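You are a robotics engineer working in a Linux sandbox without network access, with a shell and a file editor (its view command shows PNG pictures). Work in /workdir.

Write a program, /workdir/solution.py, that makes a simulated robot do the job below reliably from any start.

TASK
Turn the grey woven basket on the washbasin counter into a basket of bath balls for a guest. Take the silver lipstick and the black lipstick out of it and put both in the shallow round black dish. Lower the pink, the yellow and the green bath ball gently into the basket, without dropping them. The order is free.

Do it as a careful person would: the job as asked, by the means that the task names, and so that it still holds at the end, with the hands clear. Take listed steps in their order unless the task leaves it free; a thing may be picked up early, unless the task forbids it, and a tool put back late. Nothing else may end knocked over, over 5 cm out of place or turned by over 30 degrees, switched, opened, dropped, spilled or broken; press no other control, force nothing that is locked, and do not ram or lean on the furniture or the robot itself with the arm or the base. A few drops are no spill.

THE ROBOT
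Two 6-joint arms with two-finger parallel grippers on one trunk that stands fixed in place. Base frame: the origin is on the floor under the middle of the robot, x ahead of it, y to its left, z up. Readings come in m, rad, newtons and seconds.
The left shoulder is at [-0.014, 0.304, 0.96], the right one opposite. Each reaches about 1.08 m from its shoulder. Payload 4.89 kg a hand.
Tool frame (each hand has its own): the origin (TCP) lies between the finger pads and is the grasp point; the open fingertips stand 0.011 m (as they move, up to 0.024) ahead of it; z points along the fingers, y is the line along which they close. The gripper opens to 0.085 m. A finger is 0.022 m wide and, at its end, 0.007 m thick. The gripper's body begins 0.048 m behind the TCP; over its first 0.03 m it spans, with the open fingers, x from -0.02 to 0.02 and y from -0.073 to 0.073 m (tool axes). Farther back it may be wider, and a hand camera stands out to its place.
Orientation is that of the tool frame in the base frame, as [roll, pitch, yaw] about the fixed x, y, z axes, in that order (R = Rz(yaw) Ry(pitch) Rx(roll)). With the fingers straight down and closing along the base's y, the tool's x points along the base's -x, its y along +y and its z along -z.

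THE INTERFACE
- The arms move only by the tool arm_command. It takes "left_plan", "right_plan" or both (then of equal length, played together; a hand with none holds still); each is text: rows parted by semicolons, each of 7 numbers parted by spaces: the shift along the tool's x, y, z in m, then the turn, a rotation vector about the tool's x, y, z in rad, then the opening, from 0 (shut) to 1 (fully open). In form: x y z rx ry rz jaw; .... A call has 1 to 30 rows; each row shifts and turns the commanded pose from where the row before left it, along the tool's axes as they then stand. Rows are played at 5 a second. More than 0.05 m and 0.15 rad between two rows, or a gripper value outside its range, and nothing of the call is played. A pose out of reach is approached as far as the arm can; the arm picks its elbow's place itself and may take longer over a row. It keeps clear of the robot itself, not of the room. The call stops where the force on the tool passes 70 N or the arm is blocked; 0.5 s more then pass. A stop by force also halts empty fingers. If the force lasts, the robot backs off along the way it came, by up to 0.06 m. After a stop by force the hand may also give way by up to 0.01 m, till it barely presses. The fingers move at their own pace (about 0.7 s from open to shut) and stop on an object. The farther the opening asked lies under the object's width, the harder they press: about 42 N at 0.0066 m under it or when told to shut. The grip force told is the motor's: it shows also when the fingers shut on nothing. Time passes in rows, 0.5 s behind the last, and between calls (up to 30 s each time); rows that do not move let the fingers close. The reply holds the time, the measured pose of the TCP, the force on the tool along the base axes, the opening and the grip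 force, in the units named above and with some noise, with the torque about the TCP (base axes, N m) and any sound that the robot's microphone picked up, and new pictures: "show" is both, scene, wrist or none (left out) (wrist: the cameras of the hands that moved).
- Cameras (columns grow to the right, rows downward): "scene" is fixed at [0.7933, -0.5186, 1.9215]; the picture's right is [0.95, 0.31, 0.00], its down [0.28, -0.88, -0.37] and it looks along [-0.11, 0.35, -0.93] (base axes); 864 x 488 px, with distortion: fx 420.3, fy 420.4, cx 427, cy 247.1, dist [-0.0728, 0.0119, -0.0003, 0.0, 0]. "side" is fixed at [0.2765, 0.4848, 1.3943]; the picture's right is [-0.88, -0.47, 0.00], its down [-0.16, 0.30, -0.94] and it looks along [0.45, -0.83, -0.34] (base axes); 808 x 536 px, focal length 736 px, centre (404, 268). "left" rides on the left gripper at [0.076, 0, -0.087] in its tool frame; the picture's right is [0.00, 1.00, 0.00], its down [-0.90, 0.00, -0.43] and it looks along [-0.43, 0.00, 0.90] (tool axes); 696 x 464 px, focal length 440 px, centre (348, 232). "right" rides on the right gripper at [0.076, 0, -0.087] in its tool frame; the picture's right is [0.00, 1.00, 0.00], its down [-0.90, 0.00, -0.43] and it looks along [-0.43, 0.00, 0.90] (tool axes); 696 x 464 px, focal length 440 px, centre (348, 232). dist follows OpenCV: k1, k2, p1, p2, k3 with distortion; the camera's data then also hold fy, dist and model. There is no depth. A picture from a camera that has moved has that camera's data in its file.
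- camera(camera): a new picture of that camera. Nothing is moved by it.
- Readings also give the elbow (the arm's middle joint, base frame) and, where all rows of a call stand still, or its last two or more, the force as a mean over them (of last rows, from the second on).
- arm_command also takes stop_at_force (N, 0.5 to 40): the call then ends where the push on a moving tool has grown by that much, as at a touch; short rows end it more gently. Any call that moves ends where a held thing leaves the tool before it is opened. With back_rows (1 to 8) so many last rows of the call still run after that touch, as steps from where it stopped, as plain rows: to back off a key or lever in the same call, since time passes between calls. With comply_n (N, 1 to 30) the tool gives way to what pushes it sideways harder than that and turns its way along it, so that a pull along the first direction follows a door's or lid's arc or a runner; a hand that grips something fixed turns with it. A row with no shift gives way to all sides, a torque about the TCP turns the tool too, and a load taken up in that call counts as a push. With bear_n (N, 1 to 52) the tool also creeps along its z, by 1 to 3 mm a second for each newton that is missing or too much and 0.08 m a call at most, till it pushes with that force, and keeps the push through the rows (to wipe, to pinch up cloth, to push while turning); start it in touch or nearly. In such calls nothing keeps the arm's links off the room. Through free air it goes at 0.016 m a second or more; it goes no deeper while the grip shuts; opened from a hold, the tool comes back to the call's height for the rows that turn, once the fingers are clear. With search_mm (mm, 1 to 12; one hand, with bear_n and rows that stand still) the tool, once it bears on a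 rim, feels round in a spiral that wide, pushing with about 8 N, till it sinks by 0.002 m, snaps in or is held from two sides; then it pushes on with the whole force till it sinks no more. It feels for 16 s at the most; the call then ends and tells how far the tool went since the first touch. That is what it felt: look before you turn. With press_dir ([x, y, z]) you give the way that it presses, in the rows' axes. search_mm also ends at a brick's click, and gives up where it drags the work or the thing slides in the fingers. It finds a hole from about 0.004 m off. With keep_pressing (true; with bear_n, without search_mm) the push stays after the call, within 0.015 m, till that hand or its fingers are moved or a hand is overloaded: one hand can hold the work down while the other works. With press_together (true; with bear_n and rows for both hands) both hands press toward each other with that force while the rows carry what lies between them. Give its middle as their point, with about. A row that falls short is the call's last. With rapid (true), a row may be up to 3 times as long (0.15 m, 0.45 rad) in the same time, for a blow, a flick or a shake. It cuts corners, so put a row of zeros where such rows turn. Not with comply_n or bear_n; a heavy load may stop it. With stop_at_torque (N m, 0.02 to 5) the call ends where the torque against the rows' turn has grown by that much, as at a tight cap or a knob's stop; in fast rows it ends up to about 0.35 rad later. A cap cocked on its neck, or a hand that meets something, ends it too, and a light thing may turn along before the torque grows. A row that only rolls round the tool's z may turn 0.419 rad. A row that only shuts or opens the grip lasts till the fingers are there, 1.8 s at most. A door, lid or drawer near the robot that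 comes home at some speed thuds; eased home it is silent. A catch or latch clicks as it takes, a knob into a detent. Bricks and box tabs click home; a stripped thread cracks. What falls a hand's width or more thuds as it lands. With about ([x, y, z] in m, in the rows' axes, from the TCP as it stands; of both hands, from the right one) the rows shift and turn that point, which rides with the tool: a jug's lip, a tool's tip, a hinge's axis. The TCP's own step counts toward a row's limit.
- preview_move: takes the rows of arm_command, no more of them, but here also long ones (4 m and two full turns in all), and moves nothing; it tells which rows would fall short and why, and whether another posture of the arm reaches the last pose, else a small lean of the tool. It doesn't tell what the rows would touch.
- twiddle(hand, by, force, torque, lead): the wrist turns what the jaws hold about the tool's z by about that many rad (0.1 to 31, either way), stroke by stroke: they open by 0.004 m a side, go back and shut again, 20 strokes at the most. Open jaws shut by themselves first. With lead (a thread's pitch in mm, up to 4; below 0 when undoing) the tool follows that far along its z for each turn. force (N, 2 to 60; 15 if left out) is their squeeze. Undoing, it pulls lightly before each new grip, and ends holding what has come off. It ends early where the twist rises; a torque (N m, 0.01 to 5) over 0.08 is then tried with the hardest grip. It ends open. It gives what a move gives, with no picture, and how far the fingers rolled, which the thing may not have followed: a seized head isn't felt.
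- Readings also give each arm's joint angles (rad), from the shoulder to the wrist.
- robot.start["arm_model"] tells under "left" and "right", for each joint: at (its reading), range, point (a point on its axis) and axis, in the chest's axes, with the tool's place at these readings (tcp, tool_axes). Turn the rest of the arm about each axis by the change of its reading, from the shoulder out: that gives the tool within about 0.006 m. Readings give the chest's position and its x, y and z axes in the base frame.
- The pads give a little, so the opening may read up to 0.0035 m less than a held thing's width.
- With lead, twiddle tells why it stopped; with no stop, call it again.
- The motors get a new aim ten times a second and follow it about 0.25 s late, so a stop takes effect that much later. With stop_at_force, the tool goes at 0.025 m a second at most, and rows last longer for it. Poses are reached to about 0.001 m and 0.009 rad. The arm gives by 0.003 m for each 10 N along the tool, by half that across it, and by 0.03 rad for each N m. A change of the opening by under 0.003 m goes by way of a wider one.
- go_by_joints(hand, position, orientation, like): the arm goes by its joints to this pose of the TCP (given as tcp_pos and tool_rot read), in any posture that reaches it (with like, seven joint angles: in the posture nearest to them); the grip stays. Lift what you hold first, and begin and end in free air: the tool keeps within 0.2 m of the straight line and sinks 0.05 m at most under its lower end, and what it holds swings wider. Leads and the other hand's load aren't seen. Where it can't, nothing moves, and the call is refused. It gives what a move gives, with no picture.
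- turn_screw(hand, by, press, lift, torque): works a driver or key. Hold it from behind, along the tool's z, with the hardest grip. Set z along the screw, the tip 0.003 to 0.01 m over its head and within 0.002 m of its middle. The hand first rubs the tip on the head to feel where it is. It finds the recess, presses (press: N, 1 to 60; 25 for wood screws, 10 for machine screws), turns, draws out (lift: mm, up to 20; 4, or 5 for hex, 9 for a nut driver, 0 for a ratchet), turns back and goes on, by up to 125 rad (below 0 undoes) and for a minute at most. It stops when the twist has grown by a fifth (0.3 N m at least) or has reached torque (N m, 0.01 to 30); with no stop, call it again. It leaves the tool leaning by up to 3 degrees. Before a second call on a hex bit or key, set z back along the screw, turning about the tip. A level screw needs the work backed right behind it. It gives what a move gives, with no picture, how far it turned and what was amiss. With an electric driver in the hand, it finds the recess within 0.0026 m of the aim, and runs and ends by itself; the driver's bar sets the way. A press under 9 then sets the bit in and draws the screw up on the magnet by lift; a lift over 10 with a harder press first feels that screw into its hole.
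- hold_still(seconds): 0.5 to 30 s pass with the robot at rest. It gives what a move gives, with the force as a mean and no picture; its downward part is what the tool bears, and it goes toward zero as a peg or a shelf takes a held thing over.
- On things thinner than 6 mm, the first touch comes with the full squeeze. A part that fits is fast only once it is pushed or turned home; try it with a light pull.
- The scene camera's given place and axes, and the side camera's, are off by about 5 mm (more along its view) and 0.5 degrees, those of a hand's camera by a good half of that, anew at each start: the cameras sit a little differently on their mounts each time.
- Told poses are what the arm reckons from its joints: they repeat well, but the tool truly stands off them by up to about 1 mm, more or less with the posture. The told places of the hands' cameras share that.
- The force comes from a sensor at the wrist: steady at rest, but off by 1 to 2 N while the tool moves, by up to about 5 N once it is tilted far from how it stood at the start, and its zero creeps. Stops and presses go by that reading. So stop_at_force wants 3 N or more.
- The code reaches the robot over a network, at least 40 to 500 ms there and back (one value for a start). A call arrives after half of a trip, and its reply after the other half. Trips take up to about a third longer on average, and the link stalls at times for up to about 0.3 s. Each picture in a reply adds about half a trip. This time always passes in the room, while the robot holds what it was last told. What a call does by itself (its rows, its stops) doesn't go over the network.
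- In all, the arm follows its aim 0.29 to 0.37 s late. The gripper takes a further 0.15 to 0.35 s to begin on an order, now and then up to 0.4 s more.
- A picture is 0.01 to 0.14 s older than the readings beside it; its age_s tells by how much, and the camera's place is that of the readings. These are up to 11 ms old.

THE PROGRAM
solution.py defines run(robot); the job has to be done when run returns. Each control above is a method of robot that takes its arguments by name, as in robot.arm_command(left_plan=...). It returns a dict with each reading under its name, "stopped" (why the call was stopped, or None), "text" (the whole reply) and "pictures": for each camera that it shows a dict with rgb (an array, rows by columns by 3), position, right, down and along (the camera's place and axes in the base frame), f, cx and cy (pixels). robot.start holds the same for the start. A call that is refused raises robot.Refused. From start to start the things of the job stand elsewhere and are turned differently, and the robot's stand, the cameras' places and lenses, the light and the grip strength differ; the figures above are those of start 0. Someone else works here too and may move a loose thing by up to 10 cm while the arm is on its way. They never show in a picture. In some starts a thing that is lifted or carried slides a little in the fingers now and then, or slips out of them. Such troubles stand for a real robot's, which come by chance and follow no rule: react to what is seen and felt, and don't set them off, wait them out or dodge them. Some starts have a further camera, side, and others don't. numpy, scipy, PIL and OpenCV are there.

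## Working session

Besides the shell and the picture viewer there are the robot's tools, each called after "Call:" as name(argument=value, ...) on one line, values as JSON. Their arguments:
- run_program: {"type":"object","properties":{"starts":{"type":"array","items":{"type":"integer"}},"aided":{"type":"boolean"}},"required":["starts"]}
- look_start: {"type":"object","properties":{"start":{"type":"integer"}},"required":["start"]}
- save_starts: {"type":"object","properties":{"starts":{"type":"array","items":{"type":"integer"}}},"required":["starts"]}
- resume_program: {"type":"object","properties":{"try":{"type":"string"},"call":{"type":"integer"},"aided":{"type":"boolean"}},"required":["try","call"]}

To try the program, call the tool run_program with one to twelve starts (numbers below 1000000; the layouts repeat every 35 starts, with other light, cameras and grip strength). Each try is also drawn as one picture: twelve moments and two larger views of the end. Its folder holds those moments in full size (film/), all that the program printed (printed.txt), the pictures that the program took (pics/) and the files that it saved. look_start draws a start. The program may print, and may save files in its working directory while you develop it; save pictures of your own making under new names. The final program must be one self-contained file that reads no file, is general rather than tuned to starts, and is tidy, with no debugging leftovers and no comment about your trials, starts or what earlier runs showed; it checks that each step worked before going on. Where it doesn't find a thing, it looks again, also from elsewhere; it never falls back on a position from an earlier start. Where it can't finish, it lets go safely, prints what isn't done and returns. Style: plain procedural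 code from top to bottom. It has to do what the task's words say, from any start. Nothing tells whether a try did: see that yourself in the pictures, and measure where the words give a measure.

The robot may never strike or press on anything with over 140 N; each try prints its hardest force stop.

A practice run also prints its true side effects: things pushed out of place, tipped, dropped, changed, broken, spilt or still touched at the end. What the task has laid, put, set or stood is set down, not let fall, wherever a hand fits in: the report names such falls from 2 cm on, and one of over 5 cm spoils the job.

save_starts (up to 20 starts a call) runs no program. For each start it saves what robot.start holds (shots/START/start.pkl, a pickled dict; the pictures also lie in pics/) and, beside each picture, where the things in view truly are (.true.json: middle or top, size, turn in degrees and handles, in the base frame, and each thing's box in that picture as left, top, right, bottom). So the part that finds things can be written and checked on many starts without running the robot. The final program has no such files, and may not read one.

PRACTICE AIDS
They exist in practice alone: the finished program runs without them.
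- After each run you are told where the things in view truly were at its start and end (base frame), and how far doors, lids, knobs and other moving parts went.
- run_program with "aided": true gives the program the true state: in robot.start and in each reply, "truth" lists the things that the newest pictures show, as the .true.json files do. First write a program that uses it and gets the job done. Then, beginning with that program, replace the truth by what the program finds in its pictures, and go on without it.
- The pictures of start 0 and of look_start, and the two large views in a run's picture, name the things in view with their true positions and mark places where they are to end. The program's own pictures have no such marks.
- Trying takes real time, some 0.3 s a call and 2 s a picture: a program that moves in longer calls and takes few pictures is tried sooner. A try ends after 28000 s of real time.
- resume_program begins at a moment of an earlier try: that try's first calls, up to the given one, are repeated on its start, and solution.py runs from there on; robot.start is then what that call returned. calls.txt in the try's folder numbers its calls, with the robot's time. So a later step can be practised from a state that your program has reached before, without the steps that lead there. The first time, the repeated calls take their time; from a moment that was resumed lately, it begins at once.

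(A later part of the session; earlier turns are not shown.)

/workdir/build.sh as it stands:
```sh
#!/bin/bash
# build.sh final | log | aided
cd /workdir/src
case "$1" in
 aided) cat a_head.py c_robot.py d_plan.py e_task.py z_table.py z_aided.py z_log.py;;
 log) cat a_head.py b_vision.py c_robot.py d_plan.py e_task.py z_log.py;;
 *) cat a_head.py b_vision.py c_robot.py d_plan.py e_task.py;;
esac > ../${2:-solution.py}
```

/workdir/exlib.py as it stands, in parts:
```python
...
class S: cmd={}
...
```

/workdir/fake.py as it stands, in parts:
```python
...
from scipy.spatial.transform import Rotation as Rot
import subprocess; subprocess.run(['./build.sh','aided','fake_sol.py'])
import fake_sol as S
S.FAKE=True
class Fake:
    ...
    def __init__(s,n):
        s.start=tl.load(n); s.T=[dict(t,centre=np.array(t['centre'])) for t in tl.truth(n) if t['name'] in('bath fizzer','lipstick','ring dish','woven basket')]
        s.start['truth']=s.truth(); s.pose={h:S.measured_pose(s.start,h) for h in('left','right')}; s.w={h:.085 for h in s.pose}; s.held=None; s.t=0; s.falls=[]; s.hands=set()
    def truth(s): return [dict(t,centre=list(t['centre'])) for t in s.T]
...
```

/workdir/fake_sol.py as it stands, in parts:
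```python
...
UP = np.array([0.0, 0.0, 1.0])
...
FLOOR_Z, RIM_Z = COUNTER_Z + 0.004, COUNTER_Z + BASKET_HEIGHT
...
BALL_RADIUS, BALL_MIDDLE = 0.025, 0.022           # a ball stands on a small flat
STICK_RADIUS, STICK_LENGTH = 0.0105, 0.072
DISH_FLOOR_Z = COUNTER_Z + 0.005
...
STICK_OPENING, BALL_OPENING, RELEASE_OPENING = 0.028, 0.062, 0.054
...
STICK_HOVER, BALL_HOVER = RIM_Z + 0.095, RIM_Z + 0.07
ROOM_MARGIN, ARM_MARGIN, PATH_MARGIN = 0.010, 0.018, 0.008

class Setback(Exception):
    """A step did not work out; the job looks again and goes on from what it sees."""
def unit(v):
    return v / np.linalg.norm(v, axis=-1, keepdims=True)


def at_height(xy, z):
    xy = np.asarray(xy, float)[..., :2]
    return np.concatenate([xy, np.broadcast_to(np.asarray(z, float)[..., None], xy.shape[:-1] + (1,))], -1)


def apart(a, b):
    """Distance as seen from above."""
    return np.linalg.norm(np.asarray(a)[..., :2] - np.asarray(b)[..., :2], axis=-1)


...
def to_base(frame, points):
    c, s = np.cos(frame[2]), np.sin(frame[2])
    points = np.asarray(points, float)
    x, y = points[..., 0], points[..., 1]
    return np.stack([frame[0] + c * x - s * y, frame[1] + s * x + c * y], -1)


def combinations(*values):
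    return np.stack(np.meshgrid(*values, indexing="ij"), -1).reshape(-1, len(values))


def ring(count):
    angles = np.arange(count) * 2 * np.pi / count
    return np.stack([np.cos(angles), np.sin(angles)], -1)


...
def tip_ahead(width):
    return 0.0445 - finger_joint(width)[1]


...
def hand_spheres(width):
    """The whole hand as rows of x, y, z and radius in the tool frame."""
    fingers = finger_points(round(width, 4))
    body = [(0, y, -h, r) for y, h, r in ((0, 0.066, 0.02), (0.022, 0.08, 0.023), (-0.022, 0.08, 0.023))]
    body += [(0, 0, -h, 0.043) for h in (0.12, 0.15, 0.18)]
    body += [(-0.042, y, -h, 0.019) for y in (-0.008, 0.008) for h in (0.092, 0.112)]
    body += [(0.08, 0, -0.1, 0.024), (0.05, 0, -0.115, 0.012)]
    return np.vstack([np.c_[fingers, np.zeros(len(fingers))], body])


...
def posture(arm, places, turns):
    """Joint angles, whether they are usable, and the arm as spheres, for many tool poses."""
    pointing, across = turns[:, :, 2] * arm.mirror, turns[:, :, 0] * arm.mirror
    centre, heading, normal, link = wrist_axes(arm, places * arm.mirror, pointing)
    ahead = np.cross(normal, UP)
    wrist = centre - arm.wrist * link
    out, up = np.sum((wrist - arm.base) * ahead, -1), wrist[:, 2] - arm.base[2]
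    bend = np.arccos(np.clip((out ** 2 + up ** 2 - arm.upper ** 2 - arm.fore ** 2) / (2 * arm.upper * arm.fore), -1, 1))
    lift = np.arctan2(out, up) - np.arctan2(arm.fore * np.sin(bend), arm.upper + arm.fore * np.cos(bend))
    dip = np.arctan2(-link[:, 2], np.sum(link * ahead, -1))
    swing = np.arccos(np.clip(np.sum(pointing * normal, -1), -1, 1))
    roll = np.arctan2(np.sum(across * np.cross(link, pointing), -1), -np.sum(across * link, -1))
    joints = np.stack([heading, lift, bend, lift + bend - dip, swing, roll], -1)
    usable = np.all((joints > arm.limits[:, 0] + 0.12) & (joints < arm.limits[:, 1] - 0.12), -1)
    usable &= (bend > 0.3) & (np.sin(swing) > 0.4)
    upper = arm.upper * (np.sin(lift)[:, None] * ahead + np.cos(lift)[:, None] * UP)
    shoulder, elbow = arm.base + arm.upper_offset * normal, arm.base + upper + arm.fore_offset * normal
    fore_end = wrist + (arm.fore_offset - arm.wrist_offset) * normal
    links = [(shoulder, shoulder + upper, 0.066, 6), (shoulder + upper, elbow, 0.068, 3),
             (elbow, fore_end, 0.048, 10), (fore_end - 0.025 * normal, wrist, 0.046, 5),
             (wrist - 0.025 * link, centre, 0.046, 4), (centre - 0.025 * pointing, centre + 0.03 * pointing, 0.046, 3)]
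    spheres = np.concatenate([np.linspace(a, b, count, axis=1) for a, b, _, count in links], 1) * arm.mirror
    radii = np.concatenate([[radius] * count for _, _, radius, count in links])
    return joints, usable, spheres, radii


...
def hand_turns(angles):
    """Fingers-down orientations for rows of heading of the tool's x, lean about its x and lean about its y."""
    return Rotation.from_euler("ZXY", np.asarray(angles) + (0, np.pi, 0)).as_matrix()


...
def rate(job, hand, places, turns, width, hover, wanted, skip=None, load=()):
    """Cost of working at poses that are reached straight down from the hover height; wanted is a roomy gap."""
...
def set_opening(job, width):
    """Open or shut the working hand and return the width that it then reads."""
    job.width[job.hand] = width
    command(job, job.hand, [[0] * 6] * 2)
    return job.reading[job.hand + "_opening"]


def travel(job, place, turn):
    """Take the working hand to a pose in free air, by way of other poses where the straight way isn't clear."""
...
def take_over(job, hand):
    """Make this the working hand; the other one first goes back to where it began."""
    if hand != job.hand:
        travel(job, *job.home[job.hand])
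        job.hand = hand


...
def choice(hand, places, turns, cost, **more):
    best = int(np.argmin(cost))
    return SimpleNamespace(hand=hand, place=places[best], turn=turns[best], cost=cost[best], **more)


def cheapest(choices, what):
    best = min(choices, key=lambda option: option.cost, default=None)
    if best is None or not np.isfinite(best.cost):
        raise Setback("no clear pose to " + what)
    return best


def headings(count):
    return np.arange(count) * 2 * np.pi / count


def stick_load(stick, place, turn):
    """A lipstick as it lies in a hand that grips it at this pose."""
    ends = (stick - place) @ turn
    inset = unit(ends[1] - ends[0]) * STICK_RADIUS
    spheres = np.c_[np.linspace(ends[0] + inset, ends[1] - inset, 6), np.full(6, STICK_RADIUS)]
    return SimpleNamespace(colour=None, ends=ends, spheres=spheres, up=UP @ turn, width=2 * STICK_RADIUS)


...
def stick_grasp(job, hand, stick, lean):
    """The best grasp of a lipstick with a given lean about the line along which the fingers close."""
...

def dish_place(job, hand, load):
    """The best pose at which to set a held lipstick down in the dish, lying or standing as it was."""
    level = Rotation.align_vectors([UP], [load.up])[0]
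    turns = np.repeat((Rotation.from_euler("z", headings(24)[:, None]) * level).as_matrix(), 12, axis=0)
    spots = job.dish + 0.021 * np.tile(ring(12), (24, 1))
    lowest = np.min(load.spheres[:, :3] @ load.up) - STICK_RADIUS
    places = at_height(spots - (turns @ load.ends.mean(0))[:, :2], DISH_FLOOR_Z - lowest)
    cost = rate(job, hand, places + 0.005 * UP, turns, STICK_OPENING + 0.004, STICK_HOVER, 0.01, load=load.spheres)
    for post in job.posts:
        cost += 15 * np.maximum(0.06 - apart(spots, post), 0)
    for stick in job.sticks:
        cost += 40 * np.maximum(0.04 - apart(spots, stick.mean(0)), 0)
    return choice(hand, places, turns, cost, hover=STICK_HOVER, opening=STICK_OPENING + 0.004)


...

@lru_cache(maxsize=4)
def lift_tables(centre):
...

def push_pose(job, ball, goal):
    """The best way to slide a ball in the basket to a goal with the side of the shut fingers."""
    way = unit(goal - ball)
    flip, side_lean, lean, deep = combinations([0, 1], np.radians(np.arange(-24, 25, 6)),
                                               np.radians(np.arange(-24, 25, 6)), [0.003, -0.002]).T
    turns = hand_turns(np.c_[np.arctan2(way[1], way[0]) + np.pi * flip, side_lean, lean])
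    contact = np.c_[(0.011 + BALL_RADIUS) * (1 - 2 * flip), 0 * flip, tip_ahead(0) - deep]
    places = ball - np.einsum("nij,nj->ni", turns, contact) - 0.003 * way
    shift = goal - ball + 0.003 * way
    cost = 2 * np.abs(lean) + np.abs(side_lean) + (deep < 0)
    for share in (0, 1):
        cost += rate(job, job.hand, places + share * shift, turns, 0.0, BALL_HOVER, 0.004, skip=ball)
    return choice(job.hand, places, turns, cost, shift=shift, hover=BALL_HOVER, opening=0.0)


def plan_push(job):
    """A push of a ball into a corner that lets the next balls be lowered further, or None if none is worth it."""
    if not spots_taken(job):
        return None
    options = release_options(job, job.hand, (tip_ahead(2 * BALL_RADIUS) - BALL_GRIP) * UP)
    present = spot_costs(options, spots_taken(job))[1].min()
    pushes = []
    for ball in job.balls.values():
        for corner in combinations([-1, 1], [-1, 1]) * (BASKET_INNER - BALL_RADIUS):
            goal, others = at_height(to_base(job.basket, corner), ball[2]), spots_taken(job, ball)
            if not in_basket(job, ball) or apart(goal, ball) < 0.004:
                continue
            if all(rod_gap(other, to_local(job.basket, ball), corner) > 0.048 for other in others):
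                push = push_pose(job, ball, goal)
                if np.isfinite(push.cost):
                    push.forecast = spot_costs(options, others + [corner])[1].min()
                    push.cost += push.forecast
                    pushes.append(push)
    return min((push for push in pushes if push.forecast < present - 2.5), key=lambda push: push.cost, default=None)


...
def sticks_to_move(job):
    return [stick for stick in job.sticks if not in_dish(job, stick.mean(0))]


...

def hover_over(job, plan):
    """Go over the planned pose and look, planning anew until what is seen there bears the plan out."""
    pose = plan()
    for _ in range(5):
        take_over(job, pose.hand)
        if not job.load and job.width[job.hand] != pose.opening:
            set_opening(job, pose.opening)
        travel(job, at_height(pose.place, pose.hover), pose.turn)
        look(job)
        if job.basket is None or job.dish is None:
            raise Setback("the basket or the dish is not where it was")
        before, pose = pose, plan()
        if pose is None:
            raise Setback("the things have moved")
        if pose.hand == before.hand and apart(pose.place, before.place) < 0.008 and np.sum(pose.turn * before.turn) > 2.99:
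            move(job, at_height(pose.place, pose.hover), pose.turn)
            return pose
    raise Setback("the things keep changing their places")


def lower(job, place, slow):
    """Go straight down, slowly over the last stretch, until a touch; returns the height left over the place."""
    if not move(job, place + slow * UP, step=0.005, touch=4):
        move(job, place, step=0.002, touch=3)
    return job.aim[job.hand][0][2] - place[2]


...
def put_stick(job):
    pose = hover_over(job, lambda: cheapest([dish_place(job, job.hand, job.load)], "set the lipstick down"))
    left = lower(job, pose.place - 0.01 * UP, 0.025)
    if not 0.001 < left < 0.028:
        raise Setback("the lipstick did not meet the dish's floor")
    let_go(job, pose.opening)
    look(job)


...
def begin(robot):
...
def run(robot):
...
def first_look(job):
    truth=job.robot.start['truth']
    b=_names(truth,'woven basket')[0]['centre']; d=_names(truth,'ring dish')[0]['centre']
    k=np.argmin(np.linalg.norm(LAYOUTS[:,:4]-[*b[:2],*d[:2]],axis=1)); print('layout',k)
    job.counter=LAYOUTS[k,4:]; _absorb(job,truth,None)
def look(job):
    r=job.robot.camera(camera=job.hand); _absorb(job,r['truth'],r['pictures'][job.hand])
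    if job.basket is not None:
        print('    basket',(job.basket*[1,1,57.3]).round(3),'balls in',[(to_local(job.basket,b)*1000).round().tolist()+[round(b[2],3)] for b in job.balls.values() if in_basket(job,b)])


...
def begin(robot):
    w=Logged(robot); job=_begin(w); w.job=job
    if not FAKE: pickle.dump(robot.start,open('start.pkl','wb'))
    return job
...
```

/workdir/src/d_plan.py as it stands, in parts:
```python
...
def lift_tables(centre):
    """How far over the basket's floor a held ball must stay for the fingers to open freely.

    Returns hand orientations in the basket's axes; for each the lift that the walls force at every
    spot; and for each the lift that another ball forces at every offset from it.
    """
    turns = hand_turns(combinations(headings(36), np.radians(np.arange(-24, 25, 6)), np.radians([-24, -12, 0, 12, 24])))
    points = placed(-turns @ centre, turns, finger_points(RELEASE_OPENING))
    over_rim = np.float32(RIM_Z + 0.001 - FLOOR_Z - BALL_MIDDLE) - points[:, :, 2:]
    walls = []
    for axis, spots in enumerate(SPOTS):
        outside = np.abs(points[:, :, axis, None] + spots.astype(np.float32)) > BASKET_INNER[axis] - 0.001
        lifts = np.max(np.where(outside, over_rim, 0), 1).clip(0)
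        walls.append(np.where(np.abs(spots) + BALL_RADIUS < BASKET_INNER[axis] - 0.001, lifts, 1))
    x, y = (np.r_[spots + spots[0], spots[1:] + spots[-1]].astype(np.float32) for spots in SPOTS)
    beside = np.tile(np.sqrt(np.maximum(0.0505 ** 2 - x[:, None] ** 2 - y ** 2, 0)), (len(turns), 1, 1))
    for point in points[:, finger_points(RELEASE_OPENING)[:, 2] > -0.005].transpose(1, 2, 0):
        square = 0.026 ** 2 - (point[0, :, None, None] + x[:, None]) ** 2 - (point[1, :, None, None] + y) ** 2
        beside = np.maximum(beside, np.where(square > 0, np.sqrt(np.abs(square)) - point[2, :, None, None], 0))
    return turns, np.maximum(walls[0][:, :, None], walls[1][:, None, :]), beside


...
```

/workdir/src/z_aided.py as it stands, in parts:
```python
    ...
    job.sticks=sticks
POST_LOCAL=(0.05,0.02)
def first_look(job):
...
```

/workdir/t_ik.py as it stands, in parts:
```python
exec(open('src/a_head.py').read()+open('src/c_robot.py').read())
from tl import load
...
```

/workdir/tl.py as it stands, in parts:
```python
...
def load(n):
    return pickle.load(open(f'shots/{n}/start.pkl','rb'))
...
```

View /workdir/v/s2.png

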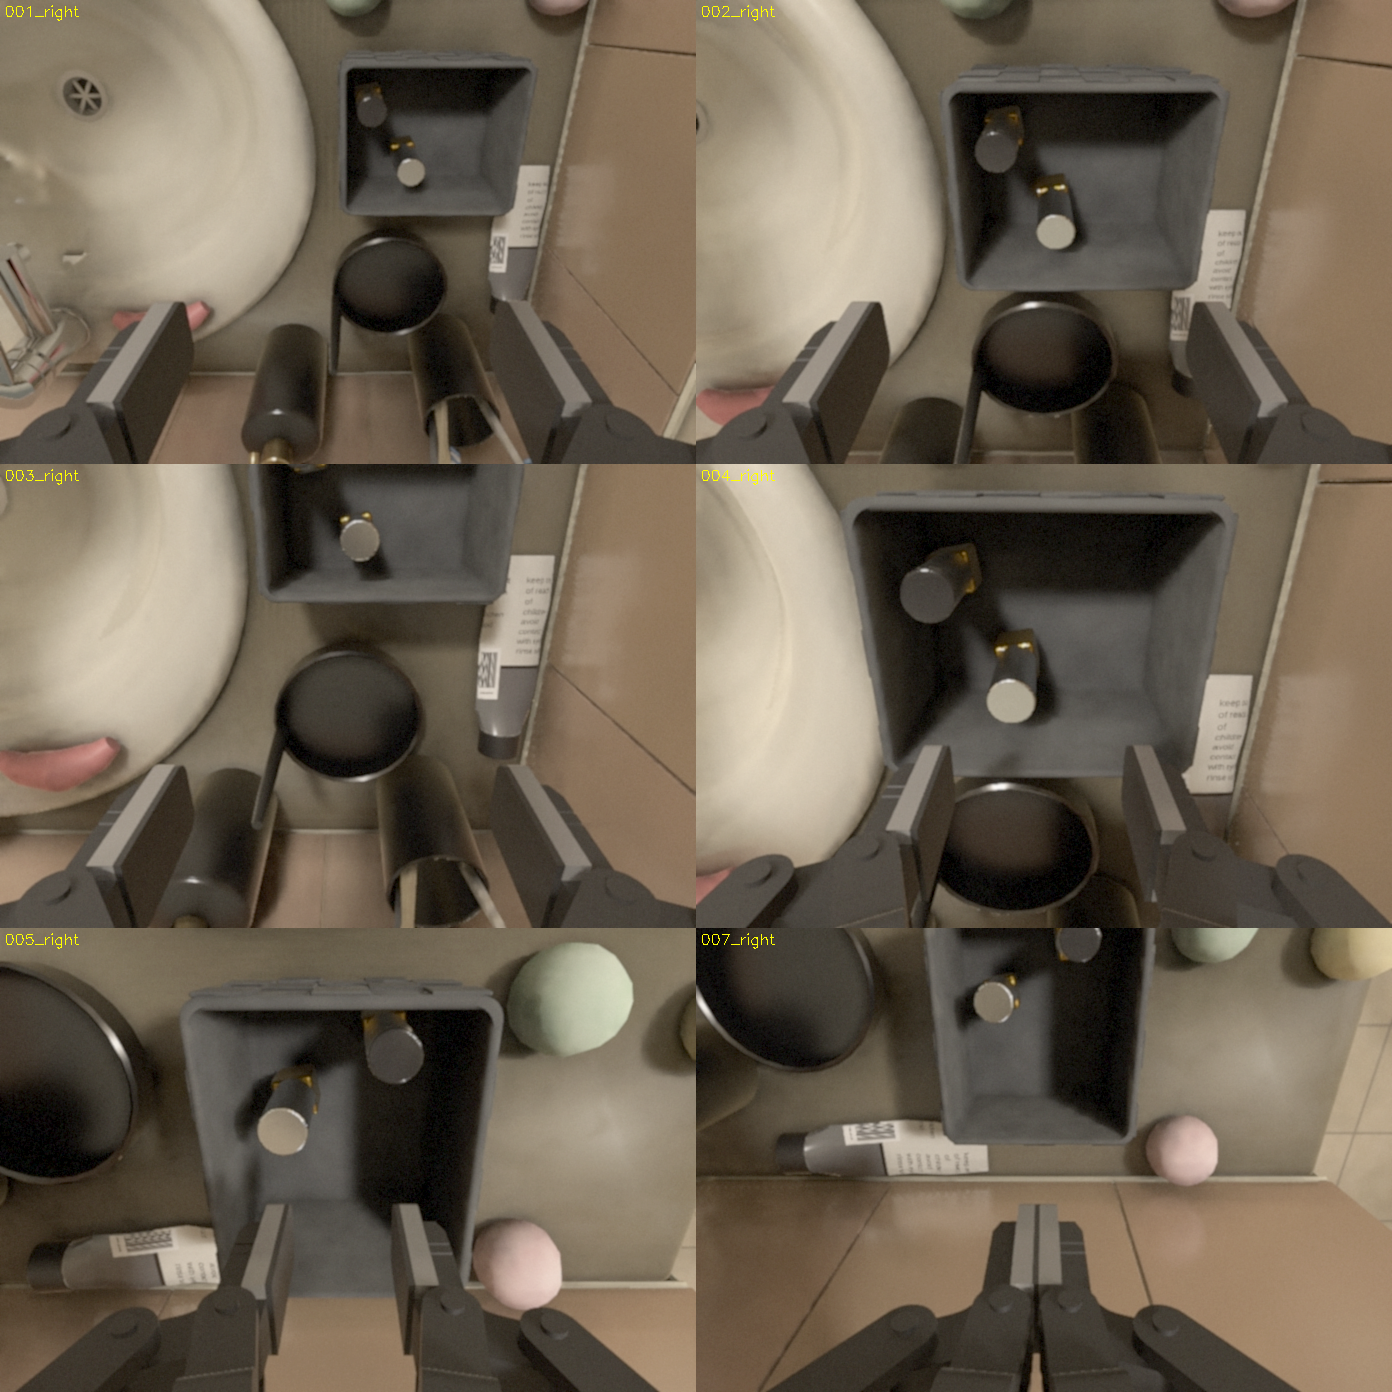

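```bash
cd /workdir; sed -i 's/POST_LOCAL=(0.05,0.02)/POST_LOCAL=(0.052,0.003)/' src/z_aided.py; sed -i 's/combinations(headings(36), np.radians(np.arange(-24, 25, 6)), np.radians(\[-24/combinations(headings(60), np.radians(np.arange(-24, 25, 6)), np.radians([-24/' src/d_plan.py; export OMP_NUM_THREADS=1 OPENBLAS_NUM_THREADS=1; (python fake.py 0 3 28 7 10 13 21 23 26 1 > /tmp/f1.txt &  sleep 2; python fake.py 31 33 34 27 2 4 5 6 9 11 > /tmp/f2.txt; wait); cat /tmp/f1.txt /tmp/f2.txt
```

```text
0 cpu 37 sim 170 {'right'} falls [0, 0, 0, 6, 10] [] missing [] to move [] []
3 cpu 4 sim 18 {'right'} falls [] ['no clear pose to take a lipstick', 'no clear pose to take a lipstick', 'no clear pose to take a lipstick']        [0.824 , 0.048 , 0.9255]])] ['pink', 'yellow', 'green']
28 cpu 2 sim 26 {'left', 'right'} falls [] ['no clear pose to take a lipstick', 'no clear pose to take a lipstick', 'no clear pose to take a lipstick']        [0.824 , 0.248 , 0.9255]])] ['pink', 'yellow', 'green']
7 cpu 35 sim 172 {'right'} falls [0, 0, 0, 6, 10] [] missing [] to move [] []
10 cpu 26 sim 193 {'right'} falls [0, 0, 6, 9] [] missing ['lipstick'] to move [] []
13 cpu 90 sim 354 {'right'} falls [0, 6] ['the things keep changing their places', 'the things keep changing their places', 'the things keep changing their places'] missing ['lipstick', 'lipstick'] to move [] ['green']
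21 cpu 50 sim 142 {'right'} falls [0, 6, 12] [] missing ['lipstick', 'lipstick'] to move [] []
23 cpu 40 sim 168 {'right'} falls [0, 0, 0, 4, 12] [] missing [] to move [] []
26 cpu 48 sim 161 {'right'} falls [0, 0, 6, 10] [] missing ['lipstick'] to move [] []
1 cpu 42 sim 170 {'right'} falls [0, 0, 6, 10] [] missing ['lipstick'] to move [] []
31 cpu 5 sim 18 {'right'} falls [] ['no clear pose to take a lipstick', 'no clear pose to take a lipstick', 'no clear pose to take a lipstick']        [0.803 , 0.027 , 0.9255]])] ['pink', 'yellow', 'green']
33 cpu 2 sim 17 {'right'} falls [] ['no clear pose to take a lipstick', 'no clear pose to take a lipstick', 'no clear pose to take a lipstick']        [ 0.906 , -0.01  ,  0.9255]])] ['pink', 'yellow', 'green']
34 cpu 41 sim 174 {'right'} falls [0, 0, 0, 6, 10] [] missing [] to move [] []
27 cpu 48 sim 171 {'right'} falls [0, 0, 0, 6, 9] [] missing [] to move [] []
2 cpu 47 sim 168 {'right'} falls [0, 0, 0, 6, 10] [] missing [] to move [] []
4 cpu 35 sim 286 {'right'} falls [0, 0, 5, 27, 31] ["the ball could not be lowered nearer than 27 mm to the basket's floor", "the ball could not be lowered nearer than 27 mm to the basket's floor", "the ball could not be lowered nearer than 27 mm to the basket's floor"] missing [] to move [] []
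5 cpu 51 sim 171 {'right'} falls [0, 0, 6, 9] [] missing ['lipstick'] to move [] []
6 cpu 43 sim 169 {'right'} falls [0, 0, 0, 6, 10] [] missing [] to move [] []
9 cpu 43 sim 172 {'right'} falls [0, 0, 6, 10] [] missing ['lipstick'] to move [] []
11 cpu 47 sim 173 {'right'} falls [0, 0, 0, 6, 10] [] missing [] to move [] []/workdir/fake_sol.py:930: RuntimeWarning: invalid value encountered in arccos
  lean=np.degrees(np.arccos(-r.turn[2,2]))
```

```bash
cd /workdir; python - <<'EOF'
s=open('fake.py').read()
s=s.replace("""        s.start['truth']=s.truth();""","""        b=[t for t in s.T if t['name']=='woven basket'][0]; s.T=[t for t in s.T if t['name']!='lipstick']
        for q in ((.042,-.02),(.011,.024)): s.T.append(dict(name='lipstick',centre=S.at_height(S.to_base([*b['centre'][:2],np.radians(b['yaw'])],q),.887),size=[.02,.02,.067],tilt=0))
        s.start['truth']=s.truth();""")
s=s.replace("import subprocess; subprocess.run(['./build.sh','aided','fake_sol.py'])\n","")
open('fake.py','w').write(s)
EOF
./build.sh aided fake_sol.py
cat > dbg1.py <<'EOF'
from fake import *
import fake_sol as S
for n in map(int,sys.argv[1:]):
    f=Fake(n); job=S.begin(f); S.first_look(job)
    print('dish',job.dish,'basket',job.basket)
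    for hand in job.arms:
        for lean in np.radians([0,-10,10,-20,20,-28,28,-36,36]):
            gs=[S.stick_grasp(job,hand,st,lean) for st in job.sticks]
            g=gs[0]; load=S.stick_load(g.thing,g.place,g.turn)
            print(n,hand,round(np.degrees(lean)),[round(g.cost,2) for g in gs],round(S.dish_place(job,hand,load).cost,2))
EOF
python dbg1.py 3 28 33 10; grep -A40 -m1 'Setback' /tmp/fake_13.txt | head -60;  grep -E 'plan_|basket_place' /tmp/fake_4.txt | head -30
```

```text
layout 3
dish [0.9607 0.0445] basket [ 0.8         0.06       -1.57079633]
3 right 0 [np.float64(1.15), np.float64(inf)] inf
3 right -10 [np.float64(1.99), np.float64(0.75)] inf
3 right 10 [np.float64(2.02), np.float64(0.98)] inf
3 right -20 [np.float64(3.04), np.float64(1.11)] inf
3 right 20 [np.float64(3.06), np.float64(1.31)] inf
3 right -28 [np.float64(5.8), np.float64(1.4)] inf
3 right 28 [np.float64(6.01), np.float64(1.59)] inf
3 right -36 [np.float64(inf), np.float64(1.84)] 0.41
3 right 36 [np.float64(inf), np.float64(2.01)] 0.64
3 left 0 [np.float64(inf), np.float64(inf)] inf
3 left -10 [np.float64(inf), np.float64(inf)] inf
3 left 10 [np.float64(inf), np.float64(inf)] inf
3 left -20 [np.float64(inf), np.float64(inf)] inf
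3 left 20 [np.float64(inf), np.float64(inf)] inf
3 left -28 [np.float64(inf), np.float64(inf)] inf
3 left 28 [np.float64(inf), np.float64(inf)] inf
3 left -36 [np.float64(inf), np.float64(inf)] inf
3 left 36 [np.float64(inf), np.float64(inf)] inf
layout 28
dish [0.9607 0.2445] basket [ 0.8         0.26       -1.57079633]
28 right 0 [np.float64(inf), np.float64(inf)] inf
28 right -10 [np.float64(inf), np.float64(inf)] inf
28 right 10 [np.float64(inf), np.float64(inf)] inf
28 right -20 [np.float64(inf), np.float64(inf)] inf
28 right 20 [np.float64(inf), np.float64(inf)] inf
28 right -28 [np.float64(inf), np.float64(inf)] inf
28 right 28 [np.float64(inf), np.float64(inf)] inf
28 right -36 [np.float64(inf), np.float64(5.12)] inf
28 right 36 [np.float64(inf), np.float64(inf)] inf
28 left 0 [np.float64(inf), np.float64(inf)] inf
28 left -10 [np.float64(inf), np.float64(inf)] inf
28 left 10 [np.float64(inf), np.float64(inf)] inf
28 left -20 [np.float64(3.72), np.float64(inf)] inf
28 left 20 [np.float64(3.66), np.float64(inf)] inf
28 left -28 [np.float64(inf), np.float64(7.18)] inf
28 left 28 [np.float64(inf), np.float64(7.23)] inf
28 left -36 [np.float64(inf), np.float64(7.45)] inf
28 left 36 [np.float64(inf), np.float64(7.52)] inf
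layout 33
dish [ 1.0107 -0.0055] basket [ 0.86       -0.003       0.29670597]
33 right 0 [np.float64(inf), np.float64(inf)] inf
33 right -10 [np.float64(inf), np.float64(inf)] inf
33 right 10 [np.float64(inf), np.float64(inf)] inf
33 right -20 [np.float64(2.48), np.float64(1.65)] inf
33 right 20 [np.float64(3.45), np.float64(1.66)] inf
33 right -28 [np.float64(3.27), np.float64(1.52)] inf
33 right 28 [np.float64(3.81), np.float64(1.49)] inf
33 right -36 [np.float64(5.93), np.float64(1.94)] 0.5
33 right 36 [np.float64(6.97), np.float64(1.9)] 1.54
33 left 0 [np.float64(inf), np.float64(inf)] inf
33 left -10 [np.float64(inf), np.float64(inf)] inf
33 left 10 [np.float64(inf), np.float64(inf)] inf
33 left -20 [np.float64(inf), np.float64(inf)] inf
33 left 20 [np.float64(inf), np.float64(inf)] inf
33 left -28 [np.float64(inf), np.float64(inf)] inf
33 left 28 [np.float64(inf), np.float64(inf)] inf
33 left -36 [np.float64(inf), np.float64(inf)] inf
33 left 36 [np.float64(inf), np.float64(inf)] inf
layout 10
dish [ 1.0107 -0.1055] basket [ 0.85       -0.09       -1.57079633]
10 right 0 [np.float64(1.15), np.float64(inf)] inf
10 right -10 [np.float64(1.99), np.float64(0.75)] inf
10 right 10 [np.float64(1.94), np.float64(0.96)] inf
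10 right -20 [np.float64(3.03), np.float64(1.11)] inf
10 right 20 [np.float64(3.06), np.float64(1.3)] inf
10 right -28 [np.float64(5.8), np.float64(1.4)] 1.63
10 right 28 [np.float64(inf), np.float64(1.58)] 5.27
10 right -36 [np.float64(inf), np.float64(1.84)] 0.4
10 right 36 [np.float64(inf), np.float64(2.01)] 0.61
10 left 0 [np.float64(inf), np.float64(inf)] inf
10 left -10 [np.float64(inf), np.float64(inf)] inf
10 left 10 [np.float64(inf), np.float64(inf)] inf
10 left -20 [np.float64(inf), np.float64(inf)] inf
10 left 20 [np.float64(inf), np.float64(inf)] inf
10 left -28 [np.float64(inf), np.float64(inf)] inf
10 left 28 [np.float64(inf), np.float64(inf)] inf
10 left -36 [np.float64(inf), np.float64(inf)] inf
10 left 36 [np.float64(inf), np.float64(inf)] inf
Setback: the things keep changing their places
== recover
#78 t108.5 cpu36 hold r [0.7756, -0.216, 1.008] [164.0, 0.0, 150.0] F 0 w 0.06199985 ['']
== survey
#79 t111.8 cpu36 arm r [0.8418, -0.3536, 1.1651] [180.0, -15.0, 60.0] F 0 w 0.06199985 ['']
#80 camera right
    basket [   0.801   -0.343 -139.01 ] balls in [[37.0, 26.0, np.float64(0.876)], [-22.0, 16.0, np.float64(0.876)]]
#81 t118.3 cpu36 arm r [0.7935, -0.32, 1.0723] [-171.0, -7.0, -101.0] F 0 w 0.06199985 ['']
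#82 t120.0 cpu36 arm r [0.7839, -0.3133, 1.0537] [-180.0, -15.0, -60.0] F 0 w 0.06199985 ['']
#83 camera right
    basket [   0.801   -0.343 -139.01 ] balls in [[37.0, 26.0, np.float64(0.876)], [-22.0, 16.0, np.float64(0.876)]]
#84 t121.9 cpu36 arm r [0.7393, -0.245, 1.0455] [180.0, -15.0, -15.0] F 0 w 0.06199985 ['']
#85 camera right
    basket [   0.801   -0.343 -139.01 ] balls in [[37.0, 26.0, np.float64(0.876)], [-22.0, 16.0, np.float64(0.876)]]
#86 t124.4 cpu36 arm r [0.7632, -0.3176, 1.0498] [-164.0, -14.0, -79.0] F 0 w 0.06199985 ['']
#87 camera right
    basket [   0.801   -0.343 -139.01 ] balls in [[37.0, 26.0, np.float64(0.876)], [-22.0, 16.0, np.float64(0.876)]]
#88 t126.1 cpu36 arm r [0.9173, -0.4314, 1.0654] [180.0, -15.0, -45.0] F 0 w 0.06199985 ['']
#89 camera right
    basket [   0.801   -0.343 -139.01 ] balls in [[37.0, 26.0, np.float64(0.876)], [-22.0, 16.0, np.float64(0.876)]]
#90 t127.6 cpu36 arm r [0.7863, -0.2999, 1.0498] [164.0, -14.0, -26.0] F 0 w 0.06199985 ['']
#91 camera right
    basket [   0.801   -0.343 -139.01 ] balls in [[37.0, 26.0, np.float64(0.876)], [-22.0, 16.0, np.float64(0.876)]]
#92 t129.9 cpu36 arm r [0.6296, -0.561, 1.1652] [180.0, -15.0, -60.0] F 0 w 0.06199985 ['']
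#93 camera right
    basket [   0.801   -0.343 -139.01 ] balls in [[37.0, 26.0, np.float64(0.876)], [-22.0, 16.0, np.float64(0.876)]]
#94 t132.0 cpu36 arm r [0.7838, -0.3133, 1.0537] [180.0, -15.0, -60.0] F 0 w 0.06199985 ['']
#95 camera right
    basket [   0.801   -0.343 -139.01 ] balls in [[37.0, 26.0, np.float64(0.876)], [-22.0, 16.0, np.float64(0.876)]]
== pick_up plan_ball
    basket_place right [ 0.7772 -0.3346  0.9049] lean 12 cost 4.93 lift 12.1  0.7s
    plan_ball right [ 0.7756 -0.2161  0.8885] lean 16 cost 1.77   0.8s
#96 t137.1 cpu38 arm r [0.7756, -0.216, 1.008] [164.0, -0.0, 150.0] F 0 w 0.06199985 ['']
#97 camera right
    basket [   0.801   -0.343 -139.01 ] balls in [[37.0, 26.0, np.float64(0.876)], [-22.0, 16.0, np.float64(0.876)]]
    basket_place right [ 0.7772 -0.3346  0.9049] lean 12 cost 4.94 lift 12.1  0.6s
    plan_ball right [ 0.7739 -0.2096  0.8885] lean 16 cost 0.82   0.8s
#98 t140.4 cpu39 arm r [0.7738, -0.2096, 1.008] [-164.0, -0.0, -120.0] F 0 w 0.06199985 ['']
#99 camera right
    basket [   0.801   -0.343 -139.01 ] balls in [[37.0, 26.0, np.float64(0.876)], [-22.0, 16.0, np.float64(0.876)]]
    basket_place right [ 0.7772 -0.3346  0.9049] lean 12 cost 5.03 lift 12.1  0.7s
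== pick_up plan_stick
    plan_stick right [ 0.8076 -0.2494  0.9328] lean 20 cost 2.46   0.5s
    plan_stick right [ 0.8076 -0.2494  0.9328] lean 20 cost 1.93   0.5s
== pick_up plan_stick
    plan_stick right [ 0.8129 -0.1974  0.9262] lean 28 cost 7.38   0.2s
    plan_stick right [ 0.8129 -0.1974  0.9262] lean 28 cost 6.98   0.2s
== pick_up plan_ball
    basket_place right [ 0.842  -0.2268  0.8999] lean 13 cost 3.51 lift 7.2  0.4s
    plan_ball right [ 0.6657 -0.2352  0.8886] lean 14 cost 1.48   0.9s
    basket_place right [ 0.842  -0.2268  0.8999] lean 13 cost 3.50 lift 7.2  0.3s
    plan_ball right [ 0.6657 -0.2352  0.8886] lean 14 cost 0.08   0.8s
    basket_place right [ 0.842  -0.2268  0.8999] lean 13 cost 3.11 lift 7.2  0.4s
    basket_place right [ 0.842  -0.2268  0.8999] lean 13 cost 2.65 lift 7.2  0.4s
== pick_up plan_ball
    basket_place right [ 0.8322 -0.2647  0.9216] lean 17 cost 55.49 lift 29.2  0.6s
    plan_ball right [ 0.7242 -0.1818  0.8886] lean 14 cost 3.32   0.8s
    basket_place right [ 0.8322 -0.2647  0.9216] lean 17 cost 55.44 lift 29.2  0.9s
    plan_ball right [ 0.7242 -0.1818  0.8886] lean 14 cost 1.87   1.1s
    basket_place right [ 0.8322 -0.2647  0.9216] lean 17 cost 54.99 lift 29.2  0.7s
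    basket_place right [ 0.8323 -0.2646  0.9216] lean 17 cost 54.49 lift 29.2  0.9s
    basket_place right [ 0.8315 -0.2654  0.9214] lean 17 cost 55.07 lift 29.2  0.9s
    basket_place right [ 0.8323 -0.2646  0.9216] lean 17 cost 54.49 lift 29.2  0.7s
    basket_place right [ 0.8312 -0.2658  0.9209] lean 17 cost 55.03 lift 29.2  3.6s
    basket_place right [ 0.8322 -0.2647  0.9215] lean 17 cost 54.49 lift 29.2  0.7s
    basket_place right [ 0.8313 -0.2658  0.921 ] lean 17 cost 55.12 lift 29.2  0.5s
    basket_place right [ 0.8323 -0.2646  0.9215] lean 17 cost 54.49 lift 29.2  0.6s
== pick_up plan_ball
    basket_place right [ 0.8074 -0.2417  0.926 ] lean 12 cost 31.58 lift 33.2  0.3s
    plan_ball right [ 0.7519 -0.1181  0.8859] lean 36 cost 4.71   0.4s
    basket_place right [ 0.8071 -0.2415  0.926 ] lean 12 cost 31.46 lift 33.2  0.3s
```

```bash
cd /workdir; cat > dbg1.py <<'EOF'
from fake import *
import fake_sol as S
for n in map(int,sys.argv[1:]):
    f=Fake(n); job=S.begin(f); S.first_look(job)
    print('dish',job.dish,'basket',job.basket,'counter',job.counter)
    mid=S.at_height([job.basket[:2]]*2,np.array([.854,.926]))
    for hand in job.arms:
        for lean in np.radians([0,-12,-20,-26,-32,32,-38,38,-44,44,-50,-56]):
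            gs=[S.stick_grasp(job,hand,st,lean) for st in job.sticks]
            keep=job.sticks; job.sticks=[mid]; gm=S.stick_grasp(job,hand,mid,lean); job.sticks=keep
            g=gs[0]; load=S.stick_load(g.thing,g.place,g.turn)
            v=[g.cost for g in gs]+[gm.cost,S.dish_place(job,hand,load).cost]
            if np.isfinite(v).any(): print(n,hand,round(np.degrees(lean)),np.round(v,1))
EOF
python dbg1.py 3 28 33 31; grep -E 'plan_push|balls in' /tmp/fake_4.txt | head -20
```

```text
layout 3
dish [0.9607 0.0445] basket [ 0.8         0.06       -1.57079633] counter [1.09  0.193 0.   ]
3 right 0 [1.1 inf inf inf]
3 right -12 [2.3 0.8 0.8 inf]
3 right -20 [3.  1.1 1.1 inf]
3 right -26 [5.7 1.3 1.3 inf]
3 right -32 [5.9 1.6 1.5 0.9]
3 right 32 [6.2 1.7 1.7 inf]
3 right -38 [6.6 2.2 1.7 0.4]
3 right 38 [6.9 2.4 1.9 0.6]
3 right -44 [inf 2.6 2.4 0.5]
3 right 44 [inf 2.8 2.6 0.6]
3 right -50 [7.6 3.5 3.2 0.8]
3 right -56 [7.9 7.2 5.2 0.6]
layout 28
dish [0.9607 0.2445] basket [ 0.8         0.26       -1.57079633] counter [1.09  0.393 0.   ]
28 right -32 [5.9 inf 2.2 inf]
28 right 32 [6.2 inf 2.6 inf]
28 right -38 [6.6 3.8 2.2 inf]
28 right 38 [6.9 inf 2.5 inf]
28 right -44 [inf 6.6 2.5 inf]
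28 right 44 [inf 6.8 2.7 inf]
28 right -50 [7.6 6.5 3.3 inf]
28 right -56 [7.9 inf 5.1 inf]
28 left -20 [3.7 inf inf inf]
28 left -26 [7.1 inf 2.6 inf]
28 left -32 [inf 7.  2.2 inf]
28 left 32 [inf 7.1 2.1 inf]
28 left -38 [inf 7.8 2.8 inf]
28 left 38 [inf 7.9 2.8 inf]
28 left -44 [inf 7.4 3.6 inf]
28 left 44 [inf 7.6 3.5 inf]
28 left -50 [inf 7.7 4.9 3.6]
layout 33
dish [ 1.0107 -0.0055] basket [ 0.86       -0.003       0.29670597] counter [1.14  0.143 0.   ]
33 right -12 [inf inf 0.8 inf]
33 right -20 [2.5 1.6 1.1 inf]
33 right -26 [2.7 1.7 1.3 inf]
33 right -32 [3.8 1.7 1.6 inf]
33 right 32 [4.1 1.6 1.6 inf]
33 right -38 [7.  2.3 1.9 0.5]
33 right 38 [7.3 2.3 1.8 0.8]
33 right -44 [inf 2.5 2.6 0.9]
33 right 44 [inf 2.5 2.5 0.7]
33 right -50 [inf 2.7 4.3 0.9]
33 right -56 [inf 3.7 5.9 2. ]
layout 31
dish [0.9607 0.0445] basket [ 0.777       0.032      -1.27409035] counter [1.09  0.193 0.   ]
31 right 0 [1.4 inf 0.  inf]
31 right -12 [2.2 0.8 0.8 inf]
31 right -20 [2.6 1.1 1.1 inf]
31 right -26 [3.  1.3 1.3 inf]
31 right -32 [6.3 1.5 1.5 0.4]
31 right 32 [6.9 1.8 1.7 inf]
31 right -38 [6.8 2.2 1.7 0.5]
31 right 38 [7.2 2.4 2.  0.7]
31 right -44 [7.2 2.4 2.4 3.2]
31 right 44 [inf 2.6 2.7 0.7]
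31 right -50 [inf 2.6 3.2 inf]
31 right -56 [7.3 3.6 7.5 inf]
31 left -38 [inf inf 4.4 inf]
31 left 38 [inf inf 4.5 inf]
    basket [  0.836  -0.235 140.01 ] balls in []
    basket [  0.836  -0.235 140.01 ] balls in []
    basket [  0.836  -0.235 140.01 ] balls in []
    basket [  0.836  -0.235 140.01 ] balls in []
    basket [  0.836  -0.235 140.01 ] balls in []
    basket [  0.836  -0.235 140.01 ] balls in []
    basket [  0.836  -0.235 140.01 ] balls in []
    basket [  0.836  -0.235 140.01 ] balls in []
    basket [  0.836  -0.235 140.01 ] balls in []
    basket [  0.836  -0.235 140.01 ] balls in [[0.0, -14.0, np.float64(0.876)]]
    basket [  0.836  -0.235 140.01 ] balls in [[0.0, -14.0, np.float64(0.876)]]
    basket [  0.836  -0.235 140.01 ] balls in [[0.0, -14.0, np.float64(0.876)]]
    basket [  0.836  -0.235 140.01 ] balls in [[0.0, -14.0, np.float64(0.876)]]
    basket [  0.836  -0.235 140.01 ] balls in [[0.0, -14.0, np.float64(0.876)]]
    basket [  0.836  -0.235 140.01 ] balls in [[0.0, -14.0, np.float64(0.876)]]
    basket [  0.836  -0.235 140.01 ] balls in [[0.0, -14.0, np.float64(0.876)]]
    basket [  0.836  -0.235 140.01 ] balls in [[0.0, -14.0, np.float64(0.876)]]
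    basket [  0.836  -0.235 140.01 ] balls in [[0.0, -14.0, np.float64(0.876)]]
    basket [  0.836  -0.235 140.01 ] balls in [[0.0, -14.0, np.float64(0.876)], [-19.0, 22.0, np.float64(0.876)]]
    basket [  0.836  -0.235 140.01 ] balls in [[0.0, -14.0, np.float64(0.876)], [-19.0, 22.0, np.float64(0.876)]]
```

```bash
cd /workdir; python - <<'EOF'
s=open('src/c_robot.py').read()
s=s.replace("""    links = [(shoulder, shoulder + upper, 0.066, 6), (shoulder + upper, elbow, 0.068, 3),
             (elbow, fore_end, 0.048, 10), (fore_end - 0.025 * normal, wrist, 0.046, 5),
             (wrist - 0.025 * link, centre, 0.046, 4), (centre - 0.025 * pointing, centre + 0.03 * pointing, 0.046, 3)]""",
"""    links = [(shoulder, shoulder + upper, 0.064, 6), (shoulder + upper, elbow, 0.064, 3),
             (elbow, fore_end, 0.044, 10), (fore_end - 0.02 * normal, wrist, 0.042, 5),
             (wrist - 0.02 * link, centre, 0.042, 4), (centre - 0.02 * pointing, centre + 0.05 * pointing, 0.042, 3)]""")
s=s.replace("body += [(0, 0, -h, 0.043) for h in (0.12, 0.15, 0.18)]","body += [(0, 0, -h, 0.041) for h in (0.115, 0.14, 0.165)]")
s=s.replace("usable &= (bend > 0.3)","usable &= (bend > 0.25)")
open('src/c_robot.py','w').write(s)
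s=open('src/a_head.py').read()
s=s.replace("= 0.010, 0.018, 0.008","= 0.008, 0.012, 0.008")
open('src/a_head.py','w').write(s)

s=open('src/d_plan.py').read()
a=s.index("def dish_place"); b=s.index("@lru_cache(maxsize=4)")
s=s[:a]+'''def stick_place(job, hand, load, spots, floor, spot_cost):
    """The best pose at which to set a held lipstick down on one of the spots, lying or standing as it was."""
    for post in job.posts:
        spot_cost = spot_cost + 15 * np.maximum(0.06 - apart(spots, post), 0)
    for stick in job.sticks:
        if stick is not load.source:
            spot_cost = spot_cost + 40 * np.maximum(0.04 - apart(spots, stick.mean(0)), 0)
    heading, spot = combinations(headings(36), np.arange(len(spots))).T
    spot = spot.astype(int)
    turns = (Rotation.from_euler("z", heading[:, None]) * Rotation.align_vectors([UP], [load.up])[0]).as_matrix()
    lowest = np.min(load.spheres[:, :3] @ load.up) - STICK_RADIUS
    places = at_height(spots[spot] - (turns @ load.ends.mean(0))[:, :2], floor - lowest)
    opening = STICK_OPENING + 0.002
    cost = rate(job, hand, places + 0.004 * UP, turns, opening, STICK_HOVER, 0.008, load.source, load.spheres)
    return choice(hand, places, turns, cost + spot_cost[spot], hover=STICK_HOVER, opening=opening)


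def plan_stick_place(job, hand, load):
    """In the dish if this grip allows it, else in the middle of the basket, where another grip can be taken."""
    spots = job.dish + 0.021 * ring(12)
    poses = [stick_place(job, hand, load, spots, DISH_FLOOR_Z, np.zeros(len(spots)))]
    if poses[0].cost > 4 and apart(load.source.mean(0), job.basket) > 0.022:
        spots = to_base(job.basket, combinations([-0.016, 0, 0.016], [-0.006, 0, 0.006]))
        poses.append(stick_place(job, hand, load, spots, FLOOR_Z, 5 + 30 * apart(spots, job.basket)))
    return min(poses, key=lambda pose: pose.cost)


def plan_stick(job):
    """The grasp of a lipstick that is easiest both to make and to take to the dish."""
    leans = np.radians([0, -10, 10, -18, 18, -26, 26, -32, 32, -38, 38, -44, 44, -50, 50])
    grasps = [stick_grasp(job, hand, stick, lean) for stick in sticks_to_move(job) for hand in job.arms for lean in leans]
    complete = []
    for grasp in sorted(grasps, key=lambda option: option.cost):
        if grasp.cost < min([np.inf] + [option.cost - 0.4 for option in complete]):
            grasp.load = stick_load(grasp.thing, grasp.place, grasp.turn)
            grasp.cost += plan_stick_place(job, grasp.hand, grasp.load).cost
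            complete.append(grasp)
    return cheapest(complete, "take a lipstick")


'''+s[b:]
s=s.replace("return SimpleNamespace(colour=None, ends=ends,","return SimpleNamespace(colour=None, source=stick, ends=ends,")
a=s.index("def push_pose"); b=s.index("def plan_push")
s=s[:a]+'''def push_pose(job, ball, goal):
    """The best way to slide a ball in the basket to a goal with a side or the back of the shut fingers."""
    way = unit(goal - ball)
    leans = np.radians(np.arange(-32, 33, 8))
    quarter, side_lean, lean, deep = combinations(np.arange(4), leans, leans[1:-1], [0.003, -0.002]).T
    facing = Rotation.from_euler("z", quarter[:, None] * np.pi / 2).as_matrix()
    turns = hand_turns(np.c_[np.full(len(lean), np.arctan2(way[1], way[0])), side_lean, lean]) @ facing
    contact = facing[:, 0] * (BALL_RADIUS + np.array([0.011, 0.011, 0])) + np.outer(tip_ahead(0) - deep, UP)
    places = ball - np.einsum("nij,nj->ni", turns, contact) - 0.003 * way
    shift = goal - ball + 0.003 * way
    cost = 2 * np.abs(lean) + np.abs(side_lean) + (deep < 0) + 0.5 * (quarter % 2)
    for share in (0, 1):
        rows = np.isfinite(cost)
        cost[rows] += rate(job, job.hand, places[rows] + share * shift, turns[rows], 0.0, BALL_HOVER, 0.004, skip=ball)
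    return choice(job.hand, places, turns, cost, shift=shift, hover=BALL_HOVER, opening=0.0)


'''+s[b:]
open('src/d_plan.py','w').write(s)

s=open('src/e_task.py').read()
a=s.index("def hover_over"); b=s.index("def lower")
s=s[:a]+'''def hover_over(job, plan):
    """Go over the planned pose, look and plan anew, until the new plan is for the spot that was looked at."""
    pose, before = plan(), None
    for _ in range(5):
        if pose is None:
            break
        take_over(job, pose.hand)
        if not job.load and job.width[job.hand] != pose.opening:
            set_opening(job, pose.opening)
        travel(job, at_height(pose.place, pose.hover), pose.turn)
        if before and pose.hand == before.hand and apart(pose.place, before.place) < 0.02:
            return pose
        look(job)
        if job.basket is None or job.dish is None:
            break
        before, pose = pose, plan()
    raise Setback("the things are not where they were")


'''+s[b:]
s=s.replace('cheapest([dish_place(job, job.hand, job.load)]','cheapest([plan_stick_place(job, job.hand, job.load)]')
s=s.replace("did not meet the dish's floor","did not come to rest where it should")
open('src/e_task.py','w').write(s)
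EOF
sed -i 's/lean=np.degrees(np.arccos(-r.turn\[2,2\]))/lean=np.degrees(np.arccos(-r.turn[2,2]*.999999))/' src/z_log.py
./build.sh aided fake_sol.py; export OMP_NUM_THREADS=1 OPENBLAS_NUM_THREADS=1; (timeout 560 python fake.py 3 28 4 10 13 21 > /tmp/f1.txt &  timeout 560 python fake.py 31 33 1 26 8 12 > /tmp/f2.txt; wait); cat /tmp/f1.txt /tmp/f2.txt
```

```text
3 cpu 21 sim 201 {'right'} falls [0, 0] ['the grip missed', 'the grip missed', 'the grip missed']        [0.80000166, 0.06001486, 0.9265    ]])] ['pink', 'yellow', 'green']
28 cpu 20 sim 125 {'left', 'right'} falls [] ['the grip missed', 'the grip missed', 'the grip missed']        [0.824 , 0.249 , 0.9255]])] ['pink', 'yellow', 'green']
4 cpu 26 sim 222 {'right'} falls [0, 0, 0, 17, 17] ["the ball could not be lowered nearer than 17 mm to the basket's floor", "the ball could not be lowered nearer than 17 mm to the basket's floor"] missing [] to move [] []
10 cpu 33 sim 211 {'right'} falls [0, 0, 0, 0, 4, 12] [] missing [] to move [] []
13 cpu 42 sim 164 {'right'} falls [0, 0, 0, 6, 10] [] missing [] to move [] []
21 cpu 41 sim 187 {'right'} falls [0, 0, 0, 5, 10] [] missing [] to move [] []
31 cpu 23 sim 158 {'right'} falls [0, 0] ['the grip missed', 'the grip missed', 'the grip missed']        [0.77699543, 0.03200593, 0.9265    ]])] ['pink', 'yellow', 'green']
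33 cpu 13 sim 197 {'right'} falls [0, 0] ['the grip missed', 'the grip missed', 'the grip missed']        [ 0.86001577, -0.00300247,  0.9265    ]])] ['pink', 'yellow', 'green']
1 cpu 57 sim 181 {'right'} falls [0, 0, 0, 6, 10] ['the grip missed'] missing [] to move [] []
26 cpu 49 sim 168 {'right'} falls [0, 0, 0, 6, 9] [] missing [] to move [] []
8 cpu 37 sim 168 {'right'} falls [0, 0, 0, 6, 10] [] missing [] to move [] []
12 cpu 19 sim 160 {'right'} falls [0] ['the grip missed', 'the grip missed', 'the grip missed']        [ 0.85781898, -0.29553971,  0.9255    ]])] ['pink', 'yellow', 'green']
```

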